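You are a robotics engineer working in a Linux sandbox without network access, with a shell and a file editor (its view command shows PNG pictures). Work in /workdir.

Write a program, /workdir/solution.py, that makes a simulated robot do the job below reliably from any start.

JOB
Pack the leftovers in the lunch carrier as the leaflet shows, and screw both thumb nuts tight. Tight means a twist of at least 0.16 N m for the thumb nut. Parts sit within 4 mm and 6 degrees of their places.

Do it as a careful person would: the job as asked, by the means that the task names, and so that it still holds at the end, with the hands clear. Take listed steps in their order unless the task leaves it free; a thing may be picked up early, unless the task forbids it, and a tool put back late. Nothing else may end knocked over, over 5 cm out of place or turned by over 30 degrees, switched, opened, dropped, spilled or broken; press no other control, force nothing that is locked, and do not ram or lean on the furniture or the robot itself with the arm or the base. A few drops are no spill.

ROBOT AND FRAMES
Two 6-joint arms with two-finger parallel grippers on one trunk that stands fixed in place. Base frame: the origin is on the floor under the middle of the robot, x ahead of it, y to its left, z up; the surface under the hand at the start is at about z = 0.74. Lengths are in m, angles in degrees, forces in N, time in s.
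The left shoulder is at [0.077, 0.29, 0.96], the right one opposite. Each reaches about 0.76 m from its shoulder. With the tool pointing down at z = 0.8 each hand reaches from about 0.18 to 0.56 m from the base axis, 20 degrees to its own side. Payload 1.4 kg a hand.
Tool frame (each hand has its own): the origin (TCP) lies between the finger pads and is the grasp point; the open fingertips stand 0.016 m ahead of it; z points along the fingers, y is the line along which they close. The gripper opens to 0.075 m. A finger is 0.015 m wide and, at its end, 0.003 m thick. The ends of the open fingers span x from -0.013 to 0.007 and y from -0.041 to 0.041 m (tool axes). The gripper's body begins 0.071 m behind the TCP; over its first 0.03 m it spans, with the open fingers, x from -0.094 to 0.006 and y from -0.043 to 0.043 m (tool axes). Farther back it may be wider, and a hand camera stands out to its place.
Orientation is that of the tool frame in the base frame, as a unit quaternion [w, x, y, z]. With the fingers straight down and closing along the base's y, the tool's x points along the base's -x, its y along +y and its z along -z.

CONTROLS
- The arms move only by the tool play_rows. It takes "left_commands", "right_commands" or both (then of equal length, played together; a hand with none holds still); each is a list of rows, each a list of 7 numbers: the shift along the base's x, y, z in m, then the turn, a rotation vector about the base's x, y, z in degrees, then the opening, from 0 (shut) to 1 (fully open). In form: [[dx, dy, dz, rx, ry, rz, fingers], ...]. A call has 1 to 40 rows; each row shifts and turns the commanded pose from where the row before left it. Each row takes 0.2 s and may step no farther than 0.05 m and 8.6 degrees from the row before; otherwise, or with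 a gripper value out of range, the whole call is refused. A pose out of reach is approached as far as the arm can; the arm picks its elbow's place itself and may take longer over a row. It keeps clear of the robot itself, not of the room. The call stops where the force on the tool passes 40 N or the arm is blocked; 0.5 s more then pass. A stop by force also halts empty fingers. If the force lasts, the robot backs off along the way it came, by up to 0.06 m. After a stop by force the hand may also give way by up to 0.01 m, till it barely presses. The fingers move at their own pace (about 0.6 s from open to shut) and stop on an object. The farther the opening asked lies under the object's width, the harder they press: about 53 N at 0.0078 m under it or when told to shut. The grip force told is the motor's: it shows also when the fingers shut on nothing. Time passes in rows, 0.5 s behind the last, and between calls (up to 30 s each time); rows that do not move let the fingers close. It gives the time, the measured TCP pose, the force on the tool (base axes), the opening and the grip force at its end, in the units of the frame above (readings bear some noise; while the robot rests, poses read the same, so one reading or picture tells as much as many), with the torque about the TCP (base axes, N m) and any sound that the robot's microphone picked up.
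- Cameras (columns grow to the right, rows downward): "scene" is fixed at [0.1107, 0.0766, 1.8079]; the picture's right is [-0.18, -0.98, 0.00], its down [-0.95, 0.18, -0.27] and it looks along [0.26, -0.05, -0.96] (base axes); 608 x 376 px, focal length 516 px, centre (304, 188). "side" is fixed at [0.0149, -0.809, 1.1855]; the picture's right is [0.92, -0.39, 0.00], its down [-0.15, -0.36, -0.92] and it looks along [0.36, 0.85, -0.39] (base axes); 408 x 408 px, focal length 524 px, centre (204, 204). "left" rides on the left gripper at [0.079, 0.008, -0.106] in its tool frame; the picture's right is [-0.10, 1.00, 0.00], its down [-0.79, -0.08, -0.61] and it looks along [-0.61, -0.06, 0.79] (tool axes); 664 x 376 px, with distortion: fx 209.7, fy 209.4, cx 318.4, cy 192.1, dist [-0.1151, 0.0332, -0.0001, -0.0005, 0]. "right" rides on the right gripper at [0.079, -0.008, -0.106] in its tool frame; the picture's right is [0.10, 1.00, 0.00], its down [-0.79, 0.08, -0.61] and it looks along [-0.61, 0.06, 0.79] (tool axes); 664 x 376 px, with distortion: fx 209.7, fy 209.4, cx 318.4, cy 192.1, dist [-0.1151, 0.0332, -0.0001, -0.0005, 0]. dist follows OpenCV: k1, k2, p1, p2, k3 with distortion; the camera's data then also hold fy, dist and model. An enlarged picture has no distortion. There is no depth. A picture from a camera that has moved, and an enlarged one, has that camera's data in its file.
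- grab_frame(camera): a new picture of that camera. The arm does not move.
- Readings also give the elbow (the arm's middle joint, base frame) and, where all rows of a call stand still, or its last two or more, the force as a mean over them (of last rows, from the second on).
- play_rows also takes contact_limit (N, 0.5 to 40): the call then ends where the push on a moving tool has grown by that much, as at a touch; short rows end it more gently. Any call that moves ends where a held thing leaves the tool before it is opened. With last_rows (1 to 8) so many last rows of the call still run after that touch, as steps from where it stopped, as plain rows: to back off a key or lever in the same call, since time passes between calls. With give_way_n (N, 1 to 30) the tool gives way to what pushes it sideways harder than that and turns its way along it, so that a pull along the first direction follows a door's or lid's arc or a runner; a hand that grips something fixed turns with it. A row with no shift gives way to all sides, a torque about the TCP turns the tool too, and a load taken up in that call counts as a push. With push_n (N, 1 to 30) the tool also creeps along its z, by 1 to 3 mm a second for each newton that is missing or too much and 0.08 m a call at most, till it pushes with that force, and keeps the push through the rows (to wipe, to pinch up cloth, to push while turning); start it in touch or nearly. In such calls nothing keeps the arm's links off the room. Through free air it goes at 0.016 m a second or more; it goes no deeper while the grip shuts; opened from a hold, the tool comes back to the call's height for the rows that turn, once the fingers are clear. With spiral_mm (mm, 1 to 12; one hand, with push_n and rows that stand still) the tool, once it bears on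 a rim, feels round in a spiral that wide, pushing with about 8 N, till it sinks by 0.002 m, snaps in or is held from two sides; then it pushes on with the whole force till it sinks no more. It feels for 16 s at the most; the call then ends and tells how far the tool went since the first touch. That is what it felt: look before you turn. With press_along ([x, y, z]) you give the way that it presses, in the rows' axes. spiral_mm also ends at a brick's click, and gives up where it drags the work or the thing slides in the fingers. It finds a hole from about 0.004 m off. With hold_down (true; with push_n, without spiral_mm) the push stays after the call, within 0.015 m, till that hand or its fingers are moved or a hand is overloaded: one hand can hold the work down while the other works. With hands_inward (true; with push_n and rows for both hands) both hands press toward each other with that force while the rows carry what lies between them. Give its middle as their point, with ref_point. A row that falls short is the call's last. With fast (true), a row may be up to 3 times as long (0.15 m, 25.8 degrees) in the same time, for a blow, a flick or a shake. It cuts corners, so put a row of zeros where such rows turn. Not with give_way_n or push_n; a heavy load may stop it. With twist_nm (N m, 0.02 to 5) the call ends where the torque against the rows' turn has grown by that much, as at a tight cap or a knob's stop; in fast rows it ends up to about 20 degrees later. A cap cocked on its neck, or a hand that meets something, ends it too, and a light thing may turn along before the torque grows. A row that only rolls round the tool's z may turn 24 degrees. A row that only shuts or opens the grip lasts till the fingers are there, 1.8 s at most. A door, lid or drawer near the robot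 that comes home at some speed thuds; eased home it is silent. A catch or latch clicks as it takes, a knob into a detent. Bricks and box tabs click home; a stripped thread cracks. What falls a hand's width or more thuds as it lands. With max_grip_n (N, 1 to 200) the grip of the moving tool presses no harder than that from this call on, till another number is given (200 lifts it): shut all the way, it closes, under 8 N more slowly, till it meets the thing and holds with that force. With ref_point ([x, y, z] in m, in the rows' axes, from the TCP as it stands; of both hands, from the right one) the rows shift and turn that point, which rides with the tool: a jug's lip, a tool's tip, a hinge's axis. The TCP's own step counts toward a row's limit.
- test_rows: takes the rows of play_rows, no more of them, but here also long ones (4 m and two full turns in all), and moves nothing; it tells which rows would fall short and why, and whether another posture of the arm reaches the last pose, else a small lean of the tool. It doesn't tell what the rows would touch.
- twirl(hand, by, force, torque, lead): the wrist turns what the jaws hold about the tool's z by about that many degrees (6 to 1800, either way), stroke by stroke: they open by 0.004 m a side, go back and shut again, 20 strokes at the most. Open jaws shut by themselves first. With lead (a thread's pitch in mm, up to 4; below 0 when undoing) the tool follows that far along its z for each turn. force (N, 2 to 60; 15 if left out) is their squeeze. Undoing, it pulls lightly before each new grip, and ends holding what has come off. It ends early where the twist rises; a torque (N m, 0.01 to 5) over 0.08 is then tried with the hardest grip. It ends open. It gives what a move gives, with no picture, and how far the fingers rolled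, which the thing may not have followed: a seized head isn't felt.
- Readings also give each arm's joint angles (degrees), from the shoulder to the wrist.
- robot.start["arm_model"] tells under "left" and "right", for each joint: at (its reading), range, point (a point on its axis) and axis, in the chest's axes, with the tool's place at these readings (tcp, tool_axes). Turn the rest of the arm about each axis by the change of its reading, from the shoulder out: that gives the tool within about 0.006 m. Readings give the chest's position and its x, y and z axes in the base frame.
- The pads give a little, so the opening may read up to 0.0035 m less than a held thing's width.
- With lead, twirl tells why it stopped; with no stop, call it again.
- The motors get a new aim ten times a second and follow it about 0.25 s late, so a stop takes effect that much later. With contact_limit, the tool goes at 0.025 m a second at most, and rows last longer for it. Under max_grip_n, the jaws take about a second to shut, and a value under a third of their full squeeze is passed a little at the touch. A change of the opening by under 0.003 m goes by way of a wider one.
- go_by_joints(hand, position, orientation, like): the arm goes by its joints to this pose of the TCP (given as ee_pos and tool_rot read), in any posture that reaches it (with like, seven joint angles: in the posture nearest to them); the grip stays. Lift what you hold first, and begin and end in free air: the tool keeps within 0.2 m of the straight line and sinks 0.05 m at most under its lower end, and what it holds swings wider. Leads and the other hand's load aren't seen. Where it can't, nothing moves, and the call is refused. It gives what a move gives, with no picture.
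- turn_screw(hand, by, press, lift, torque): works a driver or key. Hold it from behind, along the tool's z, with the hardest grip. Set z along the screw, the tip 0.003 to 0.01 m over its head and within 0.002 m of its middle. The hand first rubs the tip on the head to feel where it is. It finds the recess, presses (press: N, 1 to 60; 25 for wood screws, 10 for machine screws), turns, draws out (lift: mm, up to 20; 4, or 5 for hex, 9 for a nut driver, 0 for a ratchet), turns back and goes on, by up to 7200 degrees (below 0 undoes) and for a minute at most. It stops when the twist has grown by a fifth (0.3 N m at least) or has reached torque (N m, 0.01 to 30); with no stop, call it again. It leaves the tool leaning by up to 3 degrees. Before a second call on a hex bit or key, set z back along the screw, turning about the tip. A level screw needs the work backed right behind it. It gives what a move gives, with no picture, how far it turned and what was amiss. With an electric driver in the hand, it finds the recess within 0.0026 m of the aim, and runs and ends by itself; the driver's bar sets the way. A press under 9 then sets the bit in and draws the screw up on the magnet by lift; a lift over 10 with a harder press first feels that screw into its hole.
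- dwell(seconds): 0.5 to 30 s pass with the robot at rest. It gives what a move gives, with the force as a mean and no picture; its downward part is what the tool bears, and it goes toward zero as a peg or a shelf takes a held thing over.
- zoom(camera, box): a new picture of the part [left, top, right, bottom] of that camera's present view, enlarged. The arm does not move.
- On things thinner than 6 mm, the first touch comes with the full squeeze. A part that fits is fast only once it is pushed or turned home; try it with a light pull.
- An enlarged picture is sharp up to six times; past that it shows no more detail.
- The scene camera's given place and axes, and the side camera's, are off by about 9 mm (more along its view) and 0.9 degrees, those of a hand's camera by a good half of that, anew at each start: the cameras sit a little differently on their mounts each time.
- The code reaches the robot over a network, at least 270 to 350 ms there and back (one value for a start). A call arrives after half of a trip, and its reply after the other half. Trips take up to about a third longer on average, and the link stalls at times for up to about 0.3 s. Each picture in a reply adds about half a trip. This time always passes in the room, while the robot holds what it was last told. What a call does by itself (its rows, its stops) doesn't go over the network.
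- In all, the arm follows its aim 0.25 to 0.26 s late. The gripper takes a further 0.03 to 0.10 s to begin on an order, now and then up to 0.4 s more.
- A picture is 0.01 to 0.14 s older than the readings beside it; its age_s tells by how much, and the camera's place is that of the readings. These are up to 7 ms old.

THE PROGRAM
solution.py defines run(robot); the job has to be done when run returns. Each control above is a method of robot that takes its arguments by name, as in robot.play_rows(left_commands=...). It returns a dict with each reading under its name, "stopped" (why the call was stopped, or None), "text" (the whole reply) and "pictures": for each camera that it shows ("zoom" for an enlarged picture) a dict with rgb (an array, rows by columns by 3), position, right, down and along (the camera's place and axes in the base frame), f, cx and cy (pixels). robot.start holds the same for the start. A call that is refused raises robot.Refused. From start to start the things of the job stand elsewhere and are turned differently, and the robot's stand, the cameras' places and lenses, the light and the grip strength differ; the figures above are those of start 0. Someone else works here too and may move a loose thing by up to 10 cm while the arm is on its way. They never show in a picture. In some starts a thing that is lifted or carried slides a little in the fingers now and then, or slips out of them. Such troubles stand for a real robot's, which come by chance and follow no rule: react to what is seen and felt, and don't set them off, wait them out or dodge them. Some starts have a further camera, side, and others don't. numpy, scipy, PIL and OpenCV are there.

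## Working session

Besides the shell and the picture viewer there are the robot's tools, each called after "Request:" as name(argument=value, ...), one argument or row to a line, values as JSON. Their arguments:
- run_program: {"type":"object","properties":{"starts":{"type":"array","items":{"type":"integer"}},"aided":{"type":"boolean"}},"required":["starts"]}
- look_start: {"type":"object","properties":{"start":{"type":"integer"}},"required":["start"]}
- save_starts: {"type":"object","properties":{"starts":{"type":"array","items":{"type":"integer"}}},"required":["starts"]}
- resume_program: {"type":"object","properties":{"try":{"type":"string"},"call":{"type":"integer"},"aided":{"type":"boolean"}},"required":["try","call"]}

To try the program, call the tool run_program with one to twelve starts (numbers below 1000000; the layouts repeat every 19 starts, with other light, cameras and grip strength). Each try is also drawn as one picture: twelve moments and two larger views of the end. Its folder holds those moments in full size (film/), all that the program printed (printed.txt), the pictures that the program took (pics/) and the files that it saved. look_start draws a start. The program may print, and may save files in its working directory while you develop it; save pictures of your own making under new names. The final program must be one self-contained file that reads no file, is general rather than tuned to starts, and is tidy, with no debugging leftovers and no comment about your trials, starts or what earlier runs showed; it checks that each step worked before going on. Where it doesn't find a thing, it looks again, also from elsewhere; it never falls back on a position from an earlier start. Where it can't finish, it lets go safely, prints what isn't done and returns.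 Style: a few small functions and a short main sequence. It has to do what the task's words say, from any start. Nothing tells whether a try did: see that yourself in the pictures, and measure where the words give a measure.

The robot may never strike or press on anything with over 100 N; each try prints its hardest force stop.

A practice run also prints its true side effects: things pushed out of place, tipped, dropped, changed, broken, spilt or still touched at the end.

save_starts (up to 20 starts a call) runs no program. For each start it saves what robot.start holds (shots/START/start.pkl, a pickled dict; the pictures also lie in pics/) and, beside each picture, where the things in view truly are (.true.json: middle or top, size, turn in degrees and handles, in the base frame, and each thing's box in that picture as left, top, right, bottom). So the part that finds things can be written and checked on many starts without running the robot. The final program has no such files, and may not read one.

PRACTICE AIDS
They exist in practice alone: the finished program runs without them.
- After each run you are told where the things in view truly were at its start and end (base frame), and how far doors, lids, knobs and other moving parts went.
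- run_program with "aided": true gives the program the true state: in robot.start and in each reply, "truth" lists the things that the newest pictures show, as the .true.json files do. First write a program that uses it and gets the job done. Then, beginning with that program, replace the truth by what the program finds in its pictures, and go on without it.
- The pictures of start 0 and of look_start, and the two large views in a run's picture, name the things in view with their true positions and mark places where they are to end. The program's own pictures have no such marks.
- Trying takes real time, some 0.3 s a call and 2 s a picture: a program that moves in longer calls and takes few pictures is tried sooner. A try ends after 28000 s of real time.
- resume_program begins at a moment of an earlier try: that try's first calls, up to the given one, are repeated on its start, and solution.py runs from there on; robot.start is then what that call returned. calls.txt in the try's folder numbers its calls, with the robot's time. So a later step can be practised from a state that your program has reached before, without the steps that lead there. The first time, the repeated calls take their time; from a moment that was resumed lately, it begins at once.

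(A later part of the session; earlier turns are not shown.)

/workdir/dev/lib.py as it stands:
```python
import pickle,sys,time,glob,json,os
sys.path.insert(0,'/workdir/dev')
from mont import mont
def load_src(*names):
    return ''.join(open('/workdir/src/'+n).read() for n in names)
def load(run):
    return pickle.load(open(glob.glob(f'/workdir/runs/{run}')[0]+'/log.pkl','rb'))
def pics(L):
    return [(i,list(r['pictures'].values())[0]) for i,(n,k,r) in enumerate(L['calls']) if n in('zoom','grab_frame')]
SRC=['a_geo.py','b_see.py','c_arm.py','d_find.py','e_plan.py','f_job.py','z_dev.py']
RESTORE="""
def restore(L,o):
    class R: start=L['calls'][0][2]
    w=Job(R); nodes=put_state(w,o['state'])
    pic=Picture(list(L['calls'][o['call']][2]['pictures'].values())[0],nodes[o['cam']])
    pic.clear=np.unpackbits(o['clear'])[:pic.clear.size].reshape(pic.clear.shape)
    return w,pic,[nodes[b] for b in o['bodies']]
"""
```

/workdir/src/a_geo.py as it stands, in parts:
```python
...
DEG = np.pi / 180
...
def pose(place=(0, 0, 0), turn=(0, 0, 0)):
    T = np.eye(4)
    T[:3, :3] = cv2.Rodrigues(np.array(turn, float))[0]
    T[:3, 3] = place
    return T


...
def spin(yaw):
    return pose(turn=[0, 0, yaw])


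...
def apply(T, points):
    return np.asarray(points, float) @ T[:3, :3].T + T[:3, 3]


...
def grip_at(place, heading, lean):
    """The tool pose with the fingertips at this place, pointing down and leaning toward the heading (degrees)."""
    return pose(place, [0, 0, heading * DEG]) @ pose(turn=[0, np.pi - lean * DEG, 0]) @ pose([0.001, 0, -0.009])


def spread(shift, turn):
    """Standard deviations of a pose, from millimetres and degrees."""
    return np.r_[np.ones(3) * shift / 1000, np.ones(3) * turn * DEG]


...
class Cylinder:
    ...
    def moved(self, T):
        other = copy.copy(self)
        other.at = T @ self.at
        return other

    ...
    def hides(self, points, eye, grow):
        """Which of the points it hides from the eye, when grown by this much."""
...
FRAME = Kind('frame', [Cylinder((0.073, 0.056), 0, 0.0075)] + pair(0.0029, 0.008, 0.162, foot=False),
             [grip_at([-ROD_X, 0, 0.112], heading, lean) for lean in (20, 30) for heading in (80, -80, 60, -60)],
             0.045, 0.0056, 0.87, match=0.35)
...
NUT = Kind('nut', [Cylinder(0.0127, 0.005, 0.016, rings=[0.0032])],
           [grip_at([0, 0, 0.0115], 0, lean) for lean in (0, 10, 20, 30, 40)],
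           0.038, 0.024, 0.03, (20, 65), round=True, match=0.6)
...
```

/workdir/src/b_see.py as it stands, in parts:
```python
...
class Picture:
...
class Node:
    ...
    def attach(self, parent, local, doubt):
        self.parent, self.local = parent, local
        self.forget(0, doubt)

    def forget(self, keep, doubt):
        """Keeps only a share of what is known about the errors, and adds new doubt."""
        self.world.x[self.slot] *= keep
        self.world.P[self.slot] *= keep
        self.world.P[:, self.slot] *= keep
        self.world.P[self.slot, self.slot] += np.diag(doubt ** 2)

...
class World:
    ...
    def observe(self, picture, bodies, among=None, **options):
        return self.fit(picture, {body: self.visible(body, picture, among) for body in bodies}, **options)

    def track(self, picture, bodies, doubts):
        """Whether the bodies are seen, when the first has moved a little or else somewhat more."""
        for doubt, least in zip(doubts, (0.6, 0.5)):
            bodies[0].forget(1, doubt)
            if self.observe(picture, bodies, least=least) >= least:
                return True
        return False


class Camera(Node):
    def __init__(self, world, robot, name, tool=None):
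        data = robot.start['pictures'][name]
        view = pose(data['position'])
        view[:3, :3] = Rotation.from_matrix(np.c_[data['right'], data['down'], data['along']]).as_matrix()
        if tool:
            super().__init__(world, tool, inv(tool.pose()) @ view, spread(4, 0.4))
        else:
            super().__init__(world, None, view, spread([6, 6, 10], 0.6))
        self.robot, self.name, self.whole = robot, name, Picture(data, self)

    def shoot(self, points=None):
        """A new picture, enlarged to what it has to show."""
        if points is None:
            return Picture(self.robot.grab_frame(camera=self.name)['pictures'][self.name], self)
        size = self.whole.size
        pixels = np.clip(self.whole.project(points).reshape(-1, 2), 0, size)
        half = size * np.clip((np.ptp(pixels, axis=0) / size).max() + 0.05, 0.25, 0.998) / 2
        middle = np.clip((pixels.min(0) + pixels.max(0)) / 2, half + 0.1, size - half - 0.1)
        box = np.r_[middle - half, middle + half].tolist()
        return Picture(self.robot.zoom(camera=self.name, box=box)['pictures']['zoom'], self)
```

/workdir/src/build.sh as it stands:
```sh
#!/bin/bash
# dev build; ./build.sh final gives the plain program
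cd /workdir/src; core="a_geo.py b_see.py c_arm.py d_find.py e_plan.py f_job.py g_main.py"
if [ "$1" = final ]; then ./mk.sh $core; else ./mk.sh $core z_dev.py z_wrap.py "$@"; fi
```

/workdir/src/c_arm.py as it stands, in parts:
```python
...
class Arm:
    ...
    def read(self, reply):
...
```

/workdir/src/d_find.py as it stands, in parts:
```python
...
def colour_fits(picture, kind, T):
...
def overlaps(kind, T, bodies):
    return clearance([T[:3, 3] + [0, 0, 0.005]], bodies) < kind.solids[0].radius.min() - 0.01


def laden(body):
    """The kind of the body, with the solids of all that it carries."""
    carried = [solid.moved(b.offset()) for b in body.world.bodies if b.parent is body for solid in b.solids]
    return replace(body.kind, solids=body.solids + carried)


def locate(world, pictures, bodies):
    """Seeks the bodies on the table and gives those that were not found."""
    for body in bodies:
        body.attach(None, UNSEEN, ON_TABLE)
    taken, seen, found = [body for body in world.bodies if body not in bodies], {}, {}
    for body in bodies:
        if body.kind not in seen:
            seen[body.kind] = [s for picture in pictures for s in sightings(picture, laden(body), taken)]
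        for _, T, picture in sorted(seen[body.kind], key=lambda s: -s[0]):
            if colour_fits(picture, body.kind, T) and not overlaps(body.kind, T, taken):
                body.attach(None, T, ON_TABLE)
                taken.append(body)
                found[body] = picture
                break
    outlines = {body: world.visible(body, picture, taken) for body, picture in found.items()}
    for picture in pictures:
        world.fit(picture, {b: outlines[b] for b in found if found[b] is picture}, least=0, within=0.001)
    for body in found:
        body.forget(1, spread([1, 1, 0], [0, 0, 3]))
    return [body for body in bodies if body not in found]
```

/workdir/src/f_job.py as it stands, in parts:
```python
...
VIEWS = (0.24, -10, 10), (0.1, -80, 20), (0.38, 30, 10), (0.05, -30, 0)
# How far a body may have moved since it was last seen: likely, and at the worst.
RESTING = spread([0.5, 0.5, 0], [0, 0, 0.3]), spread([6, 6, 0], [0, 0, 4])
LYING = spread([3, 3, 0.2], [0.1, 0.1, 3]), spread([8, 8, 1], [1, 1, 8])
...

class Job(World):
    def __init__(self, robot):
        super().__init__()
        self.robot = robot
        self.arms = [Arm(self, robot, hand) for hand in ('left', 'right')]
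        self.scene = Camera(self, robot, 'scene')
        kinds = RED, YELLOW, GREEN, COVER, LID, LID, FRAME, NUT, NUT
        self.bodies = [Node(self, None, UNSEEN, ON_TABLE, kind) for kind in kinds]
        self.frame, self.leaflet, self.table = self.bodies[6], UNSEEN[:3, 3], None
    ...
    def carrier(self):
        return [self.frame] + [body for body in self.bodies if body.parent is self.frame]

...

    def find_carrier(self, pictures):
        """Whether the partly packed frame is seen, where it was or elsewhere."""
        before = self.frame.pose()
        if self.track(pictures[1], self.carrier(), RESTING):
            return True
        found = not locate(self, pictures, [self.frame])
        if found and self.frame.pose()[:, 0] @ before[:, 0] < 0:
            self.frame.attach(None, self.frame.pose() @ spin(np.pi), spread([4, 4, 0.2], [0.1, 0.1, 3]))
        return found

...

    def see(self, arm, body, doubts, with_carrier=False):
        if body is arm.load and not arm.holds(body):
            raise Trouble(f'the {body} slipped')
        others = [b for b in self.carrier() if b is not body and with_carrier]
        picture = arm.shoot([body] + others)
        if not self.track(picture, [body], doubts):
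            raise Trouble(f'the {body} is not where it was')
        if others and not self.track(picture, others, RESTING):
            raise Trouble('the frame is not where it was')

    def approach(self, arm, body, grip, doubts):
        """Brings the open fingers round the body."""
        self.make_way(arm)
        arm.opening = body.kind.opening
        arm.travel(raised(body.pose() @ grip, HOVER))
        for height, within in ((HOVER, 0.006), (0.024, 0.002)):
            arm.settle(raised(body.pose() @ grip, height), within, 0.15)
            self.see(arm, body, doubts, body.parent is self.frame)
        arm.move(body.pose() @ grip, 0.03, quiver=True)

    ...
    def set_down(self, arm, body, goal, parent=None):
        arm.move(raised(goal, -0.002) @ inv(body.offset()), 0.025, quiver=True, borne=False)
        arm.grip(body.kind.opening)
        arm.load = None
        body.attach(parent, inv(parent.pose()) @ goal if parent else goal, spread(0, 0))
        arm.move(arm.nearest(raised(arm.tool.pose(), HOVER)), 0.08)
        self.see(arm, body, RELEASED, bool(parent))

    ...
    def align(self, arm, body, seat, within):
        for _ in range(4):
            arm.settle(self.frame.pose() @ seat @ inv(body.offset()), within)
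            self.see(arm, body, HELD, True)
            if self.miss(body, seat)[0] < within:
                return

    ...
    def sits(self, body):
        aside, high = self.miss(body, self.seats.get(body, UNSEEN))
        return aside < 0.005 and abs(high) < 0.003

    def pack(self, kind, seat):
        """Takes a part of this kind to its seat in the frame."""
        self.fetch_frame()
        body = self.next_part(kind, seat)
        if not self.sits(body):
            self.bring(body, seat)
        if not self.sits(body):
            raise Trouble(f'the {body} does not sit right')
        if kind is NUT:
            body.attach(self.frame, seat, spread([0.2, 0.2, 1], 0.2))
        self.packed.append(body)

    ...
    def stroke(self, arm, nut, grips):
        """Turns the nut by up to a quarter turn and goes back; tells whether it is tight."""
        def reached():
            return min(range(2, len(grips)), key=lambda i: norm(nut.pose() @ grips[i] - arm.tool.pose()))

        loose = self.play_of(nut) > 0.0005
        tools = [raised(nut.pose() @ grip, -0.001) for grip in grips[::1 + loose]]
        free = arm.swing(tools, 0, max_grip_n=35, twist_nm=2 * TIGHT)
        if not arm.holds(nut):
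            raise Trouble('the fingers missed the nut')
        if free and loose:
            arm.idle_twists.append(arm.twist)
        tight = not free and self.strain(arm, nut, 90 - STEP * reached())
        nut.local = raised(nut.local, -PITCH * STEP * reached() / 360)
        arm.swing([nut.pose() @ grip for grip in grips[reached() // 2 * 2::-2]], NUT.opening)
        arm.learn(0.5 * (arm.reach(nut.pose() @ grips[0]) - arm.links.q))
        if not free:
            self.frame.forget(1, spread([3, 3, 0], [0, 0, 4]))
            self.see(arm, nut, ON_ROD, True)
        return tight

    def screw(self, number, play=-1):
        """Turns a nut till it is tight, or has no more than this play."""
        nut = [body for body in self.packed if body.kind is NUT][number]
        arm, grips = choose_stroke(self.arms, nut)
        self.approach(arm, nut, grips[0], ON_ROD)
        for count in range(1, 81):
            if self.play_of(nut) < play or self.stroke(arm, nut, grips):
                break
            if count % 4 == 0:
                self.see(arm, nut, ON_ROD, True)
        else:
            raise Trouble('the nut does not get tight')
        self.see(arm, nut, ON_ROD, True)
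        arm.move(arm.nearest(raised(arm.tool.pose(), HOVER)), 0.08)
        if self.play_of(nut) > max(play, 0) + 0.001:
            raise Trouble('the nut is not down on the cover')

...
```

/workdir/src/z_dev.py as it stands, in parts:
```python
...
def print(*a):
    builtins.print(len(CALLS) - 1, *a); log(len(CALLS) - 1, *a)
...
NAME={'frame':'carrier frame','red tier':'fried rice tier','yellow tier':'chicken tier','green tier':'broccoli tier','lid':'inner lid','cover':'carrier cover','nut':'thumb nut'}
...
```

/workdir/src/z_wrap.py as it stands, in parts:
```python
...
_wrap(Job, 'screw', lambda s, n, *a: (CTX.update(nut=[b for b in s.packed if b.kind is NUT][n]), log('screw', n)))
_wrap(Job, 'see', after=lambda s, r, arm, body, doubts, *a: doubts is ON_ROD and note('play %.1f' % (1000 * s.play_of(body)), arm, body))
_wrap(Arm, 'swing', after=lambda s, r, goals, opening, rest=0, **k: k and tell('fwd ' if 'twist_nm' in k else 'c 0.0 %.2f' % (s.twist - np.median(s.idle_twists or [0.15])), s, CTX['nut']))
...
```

View /workdir/runs/024_start50/film.png

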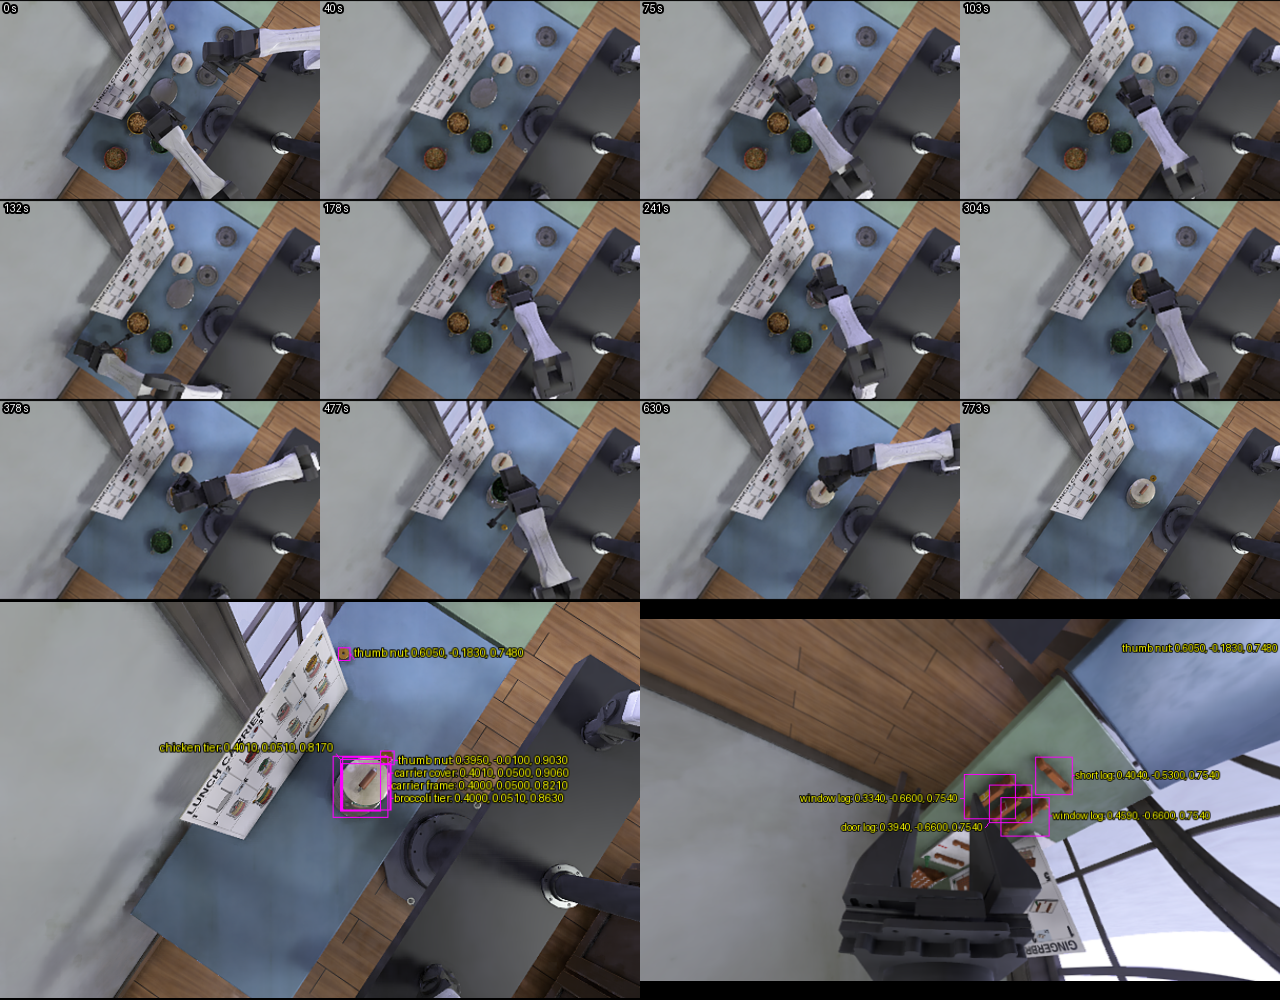

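```bash
cd /workdir/dev; cat > t33.py <<'E'
from lib import *
exec(load_src(*SRC)); exec(RESTORE)
import collections
rng=np.random.default_rng(int(sys.argv[1])); D=collections.defaultdict(list)
for run in sys.argv[2:]:
    L=load(run); O=[o for o in L['obs'] if o['k'].get('least')==0.6 and o['match']>0.5]
    car=[o for o in O if o['kinds'][0]=='frame']; lying=[o for o in O if o['kinds'][0]!='frame' and o['state']['local'][o['bodies'][0]][1] is None]
    for o in [car[i] for i in rng.choice(len(car),22)]+[lying[i] for i in rng.choice(len(lying),10)]:
        w,pic,B=restore(L,o); w.x=o['x'].copy(); true=B[0].pose(); w.x=o['state']['x'].copy()
        d=rng.uniform(0.012,0.07); a=rng.uniform(0,7)
        B[0].local=pose([d*np.cos(a),d*np.sin(a),0])@B[0].local@spin(rng.normal(0,8)*DEG)
        key=('carrier scene' if o['cam']=='scene' else 'carrier' if len(B)>1 else str(B[0]).split()[-1])
        B[0].forget(1,(RESTING if B[0].kind is FRAME else LYING)[1]); m=w.observe(pic,B,least=0)
        e=norm((B[0].pose()-true)[:2,3])
        D[key].append((round(m,2),round(e*1000),round(d*1000)))
for k,v in D.items(): print(k,len(v),'false:',sorted([x for x in v if x[1]>4],reverse=True)[:14],'locked',sorted([x[0] for x in v if x[1]<=4])[:6])
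E
(python3 t33.py 1 024_start39 024_start44 024_start45 024_start38 > /tmp/r1 & python3 t33.py 2 024_start50 024_start40 023_start20 024_start56 > /tmp/r2; wait); cat /tmp/r1 /tmp/r2
```

```text
-1 carrier 78 false: [(np.float64(0.61), 6, 23), (np.float64(0.5), 78, 60), (np.float64(0.45), 16, 48), (np.float64(0.31), 27, 32), (np.float64(0.29), 8, 28), (np.float64(0.29), 6, 27), (np.float64(0.28), 19, 51), (np.float64(0.28), 19, 49), (np.float64(0.28), 18, 47), (np.float64(0.27), 5, 48), (np.float64(0.26), 5, 29), (np.float64(0.25), 57, 66), (np.float64(0.25), 40, 51), (np.float64(0.23), 15, 40)] locked [np.float64(0.25), np.float64(0.26), np.float64(0.31), np.float64(0.32), np.float64(0.36), np.float64(0.36)]
-1 carrier scene 4 false: [] locked [np.float64(0.55), np.float64(0.56), np.float64(0.59), np.float64(0.62)]
-1 frame 6 false: [(np.float64(0.51), 9, 37), (np.float64(0.37), 6, 21), (np.float64(0.26), 12, 37), (np.float64(0.23), 25, 35), (np.float64(0.18), 21, 50)] locked [np.float64(0.68)]
-1 nut 8 false: [(np.float64(0.21), 25, 48), (np.float64(0.17), 51, 67), (np.float64(0.13), 9, 34), (0, 58, 57)] locked [np.float64(0.4), np.float64(0.76), np.float64(0.77), np.float64(0.81)]
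-1 tier 21 false: [(np.float64(0.54), 5, 45), (np.float64(0.3), 18, 67), (np.float64(0.29), 25, 62), (np.float64(0.29), 11, 45), (np.float64(0.28), 19, 50), (np.float64(0.24), 12, 40), (np.float64(0.16), 51, 51), (np.float64(0.15), 5, 43), (np.float64(0.12), 83, 58)] locked [np.float64(0.28), np.float64(0.35), np.float64(0.46), np.float64(0.48), np.float64(0.53), np.float64(0.61)]
-1 lid 10 false: [(np.float64(0.39), 15, 27), (np.float64(0.29), 18, 27), (np.float64(0.25), 30, 47), (np.float64(0.17), 7, 44), (np.float64(0.07), 75, 62)] locked [np.float64(0.26), np.float64(0.6), np.float64(0.61), np.float64(0.63), np.float64(0.71)]
-1 cover 1 false: [(np.float64(0.14), 6, 35)] locked []
-1 carrier 69 false: [(np.float64(0.47), 5, 39), (np.float64(0.43), 65, 55), (np.float64(0.42), 5, 23), (np.float64(0.41), 7, 48), (np.float64(0.36), 25, 41), (np.float64(0.36), 25, 39), (np.float64(0.32), 26, 55), (np.float64(0.29), 23, 45), (np.float64(0.28), 39, 47), (np.float64(0.26), 21, 42), (np.float64(0.24), 46, 63), (np.float64(0.24), 26, 36), (np.float64(0.24), 6, 35), (np.float64(0.23), 30, 51)] locked [np.float64(0.22), np.float64(0.34), np.float64(0.35), np.float64(0.37), np.float64(0.39), np.float64(0.41)]
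-1 frame 12 false: [(np.float64(0.55), 23, 30), (np.float64(0.55), 11, 46), (np.float64(0.36), 57, 61), (np.float64(0.33), 28, 48), (np.float64(0.32), 8, 26), (np.float64(0.25), 24, 38), (np.float64(0.25), 6, 41), (np.float64(0.24), 9, 47), (np.float64(0.18), 51, 62), (np.float64(0.13), 52, 64), (np.float64(-0.01), 68, 68)] locked [np.float64(0.72)]
-1 carrier scene 7 false: [(np.float64(0.44), 9, 49), (np.float64(0.34), 16, 60), (np.float64(0.13), 40, 64)] locked [np.float64(0.49), np.float64(0.55), np.float64(0.59), np.float64(0.6)]
-1 tier 14 false: [(np.float64(0.57), 5, 34), (np.float64(0.39), 8, 33), (np.float64(0.25), 10, 47), (np.float64(0.2), 28, 64), (np.float64(0.08), 68, 66)] locked [np.float64(0.43), np.float64(0.63), np.float64(0.64), np.float64(0.64), np.float64(0.67), np.float64(0.7)]
-1 lid 13 false: [(np.float64(0.73), 9, 44), (np.float64(0.35), 22, 32), (np.float64(0.33), 27, 40), (np.float64(0.3), 14, 38), (np.float64(0.24), 32, 53), (np.float64(0.13), 17, 57), (np.float64(0.11), 77, 59), (np.float64(0.11), 18, 51), (np.float64(0.08), 80, 67)] locked [np.float64(0.28), np.float64(0.61), np.float64(0.67), np.float64(0.75)]
-1 nut 9 false: [(np.float64(0.18), 60, 60), (np.float64(0.09), 72, 51), (np.float64(0.09), 39, 40), (0, 50, 50)] locked [np.float64(0.76), np.float64(0.77), np.float64(0.8), np.float64(0.81), np.float64(0.84)]
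-1 cover 4 false: [] locked [np.float64(0.15), np.float64(0.25), np.float64(0.4), np.float64(0.69)]
```

```bash
cd /workdir/src; python3 - <<'E'
def sub(fn,*pairs):
    s=open(fn).read()
    for a,b in pairs:
        assert s.count(a)==1,(fn,a,s.count(a))
        s=s.replace(a,b)
    open(fn,'w').write(s)
s=open('b_see.py').read()
old=s[s.index("\n    def track(self"):s.index("\n\nclass Camera")]
open('b_see.py','w').write(s.replace(old,''))
s=open('f_job.py').read()
sub('f_job.py',
(s[s.index("# How far a body may have moved"):s.index("class Job")],
'''# How far a body may have moved since it was last seen, likely and at the worst, and the least match that counts.
RESTING = spread([0.5, 0.5, 0], [0, 0, 0.3]), spread([6, 6, 0], [0, 0, 4]), 0.4
LYING = spread([3, 3, 0.2], [0.1, 0.1, 3]), spread([8, 8, 1], [1, 1, 8]), 0.5
HELD = spread(1, 1), spread(5, 6), 0.38
RELEASED = spread(2, 2), spread(6, 6), 0.45
ON_ROD = spread([0.1, 0.1, 0.7], 0.1), spread([0.3, 0.3, 3], 1), 0.52


'''),
("    def find_carrier(self",'''    def track(self, picture, bodies, doubts):
        """Whether the bodies are seen, when the first has moved a little or else somewhat more."""
        for level, least in enumerate((0.6, doubts[2] - self.waver / 8)):
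            bodies[0].forget(1, doubts[level])
            if bodies[0].parent is self.frame:
                self.frame.forget(1, RESTING[level])
            if self.observe(picture, bodies, least=least) >= least:
                return True
        return False

    def find_carrier(self'''),
('''        if others and not self.track(picture, others, RESTING):
''','''        if body.parent is self.frame:
            self.observe(picture, others, least=0.45)
        elif others and not self.track(picture, others, RESTING):
'''),
("    def see(self, arm, body, doubts, with_carrier=False):\n",'''    def see(self, arm, body, doubts, with_carrier=False):
        """Looks at the body with the hand camera, and at the carrier if the body is on it or about to be."""
'''),
("for b in self.carrier() if b is not body and with_carrier]","for b in self.carrier() if b is not body and (with_carrier or body.parent is self.frame)]"),
("self.see(arm, body, doubts, body.parent is self.frame)","self.see(arm, body, doubts)"),
("self.see(arm, body, RELEASED, bool(parent))","self.see(arm, body, RELEASED)"),
("return aside < 0.005 and abs(high) < 0.003","return aside < 0.005 and -0.007 < high < 0.003"),
('''        if kind is NUT:
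            body.attach(self.frame, seat, spread([0.2, 0.2, 1], 0.2))
''','''        body.attach(self.frame, seat, spread([0.2, 0.2, 1], 0.2) if kind is NUT else spread(0.8, [0.4, 0.4, 0.8]))
'''),
("max(play, 0) + 0.001","max(play, 0) + 0.002"),
)
s=open('f_job.py').read().replace("self.see(arm, nut, ON_ROD, True)","self.see(arm, nut, ON_ROD)").replace("HELD, True)","HELD, with_carrier=True)")
open('f_job.py','w').write(s)
sub('d_find.py',
("def laden(body):",'''def hidden(point, eye, bodies):
    """Whether any of the bodies stands between the eye and the point."""
    backs = {body: inv(body.pose()) for body in bodies}
    return any(solid.hides(apply(back, [point]), apply(back, eye), 0)[0] for body, back in backs.items() for solid in body.solids)


def laden(body):'''),
('''            if colour_fits(picture, body.kind, T) and not overlaps(body.kind, T, taken):
''','''            top, eye = apply(T, [0, 0, body.solids[0].high]), picture.camera.pose()[:3, 3]
            if colour_fits(picture, body.kind, T) and not overlaps(body.kind, T, taken) and not hidden(top, eye, taken):
'''))
sub('a_geo.py',("[grip_at([0, 0, 0.0115], 0, lean) for","[grip_at([0, 0, 0.0115 + lean / 25000], 0, lean) for"))
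E
sed -i 's/after=lambda s, r, arm, body, doubts, \*a:/after=lambda s, r, arm, body, doubts, *a, **k:/' z_wrap.py; ./build.sh; sed -n '/def see/,/def approach/p' f_job.py; grep -n "def overlaps" -A3 d_find.py
```

```text
    def see(self, arm, body, doubts, with_carrier=False):
        """Looks at the body with the hand camera, and at the carrier if the body is on it or about to be."""
        if body is arm.load and not arm.holds(body):
            raise Trouble(f'the {body} slipped')
        others = [b for b in self.carrier() if b is not body and (with_carrier or body.parent is self.frame)]
        picture = arm.shoot([body] + others)
        if not self.track(picture, [body], doubts):
            raise Trouble(f'the {body} is not where it was')
        if body.parent is self.frame:
            self.observe(picture, others, least=0.45)
        elif others and not self.track(picture, others, RESTING):
            raise Trouble('the frame is not where it was')

    def approach(self, arm, body, grip, doubts):
97:def overlaps(kind, T, bodies):
98-    return clearance([T[:3, 3] + [0, 0, 0.005]], bodies) < kind.solids[0].radius.min() - 0.01
99-
100-
```

```bash
cd /workdir/src; python3 - <<'E'
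s=open('d_find.py').read()
s=s.replace('''    backs = {body: inv(body.pose()) for body in bodies}
    return any(solid.hides(apply(back, [point]), apply(back, eye), 0)[0] for body, back in backs.items() for solid in body.solids)
''','''    return any(solid.moved(body.pose()).hides([point], eye, 0)[0] for body in bodies for solid in body.solids)
''')
open('d_find.py','w').write(s)
E
./build.sh; cd ../dev; cat > resurvey.py <<'E'
# offline: repeats the scene part of every logged survey and compares with the truth
from lib import *
exec(load_src(*SRC)); exec(RESTORE)
for run in sys.argv[1:]:
    L=load(run); C=L['calls']
    firsts=[i for i in range(len(C)-2) if all(C[i+k][0]=='zoom' and C[i+k][1].get('camera')=='scene' for k in range(3))][:4]
    for c in firsts:
        o=[o for o in L['obs'] if o['call']>=c and o['cam']=='scene'][0]
        w,_,_=restore(L,o)
        pics=[Picture(C[c+k][2]['pictures']['zoom'],w.scene) for k in range(3)]
        loose=[b for b in w.bodies if not b.parent]
        if len(w.carrier())>1 and w.find_carrier(pics): loose.remove(w.frame)
        missing=locate(w,pics,loose); truth=[t for k in range(3) for t in C[c+k][2]['truth']]
        errs=[round(1000*min(norm(b.pose()[:2,3]-t['centre'][:2]) for t in truth if t['name']==NAME[str(b)])) for b in w.bodies if b not in missing and not b.parent]
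        print(run,c,'packed',len(w.carrier())-1,'missing',[str(b) for b in missing],errs)
E
(python3 resurvey.py 024_start50 024_start38 024_start39 024_start40 024_start42 024_start43 > /tmp/r1 2>&1 & python3 resurvey.py 024_start44 024_start45 024_start51 024_start52 024_start54 024_start56 023_start36 > /tmp/r2 2>&1; wait); cat /tmp/r1 /tmp/r2
```

```text
-1 024_start50 3 packed 0 missing [] [12, 12, 13, 10, 9, 9, 11, 11, 12]
-1 024_start50 170 packed 4 missing [] [7, 5, 4, 9, 4]
-1 024_start50 283 packed 7 missing [] [3, 10]
-1 024_start50 284 packed 7 missing [] [3, 10]
-1 024_start38 3 packed 0 missing [] [3, 2, 2, 1, 3, 3, 2, 2, 2]
-1 024_start38 389 packed 8 missing [] [9]
-1 024_start39 3 packed 0 missing [] [8, 10, 9, 12, 19, 10, 12, 9, 9]
-1 024_start39 152 packed 4 missing [] [5, 2, 3, 5, 4]
-1 024_start39 272 packed 8 missing [] [2]
-1 024_start39 412 packed 8 missing [] [1]
-1 024_start40 5 packed 0 missing [] [12, 10, 10, 10, 10, 10, 9, 17, 17]
-1 024_start40 88 packed 2 missing [] [6, 5, 3, 2, 6, 7, 7]
-1 024_start40 126 packed 2 missing [] [6, 5, 3, 2, 6, 6, 7]
-1 024_start40 182 packed 4 missing [] [6, 4, 6, 7, 7]
-1 024_start42 3 packed 0 missing [] [6, 6, 7, 8, 8, 9, 7, 7, 7]
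-1 024_start42 154 packed 4 missing [] [4, 2, 2, 4, 4]
-1 024_start43 3 packed 0 missing [] [9, 7, 7, 4, 3, 4, 6, 5, 5]
-1 024_start44 3 packed 0 missing [] [4, 2, 3, 6, 11, 14, 5, 3, 12]
-1 024_start44 124 packed 2 missing [] [5, 5, 10, 13, 7, 7, 7]
-1 024_start44 268 packed 6 missing [] [9, 8, 9]
-1 024_start44 312 packed 6 missing [] [8, 9, 8]
-1 024_start45 3 packed 0 missing [] [23, 22, 22, 20, 19, 18, 21, 19, 20]
-1 024_start45 109 packed 2 missing [] [11, 10, 10, 9, 11, 9, 10]
-1 024_start45 135 packed 2 missing [] [11, 10, 10, 9, 10, 9, 10]
-1 024_start45 160 packed 1 missing [] [10, 9, 9, 8, 8, 9, 7, 8]
-1 024_start51 3 packed 0 missing [] [16, 16, 16, 15, 15, 15, 15, 16, 16]
-1 024_start52 3 packed 0 missing [] [7, 5, 6, 5, 5, 5, 5, 6, 7]
-1 024_start54 4 packed 0 missing [] [7, 9, 7, 8, 8, 7, 8, 7, 8]
-1 024_start56 3 packed 0 missing [] [6, 7, 7, 10, 10, 12, 9, 8, 6]
-1 023_start36 4 packed 0 missing [] [27, 26, 28, 27, 28, 27, 26, 29, 29]
-1 023_start36 100 packed 2 missing [] [4, 2, 5, 5, 4, 6, 7]
-1 023_start36 147 packed 3 missing [] [5, 5, 5, 5, 6, 7]
```

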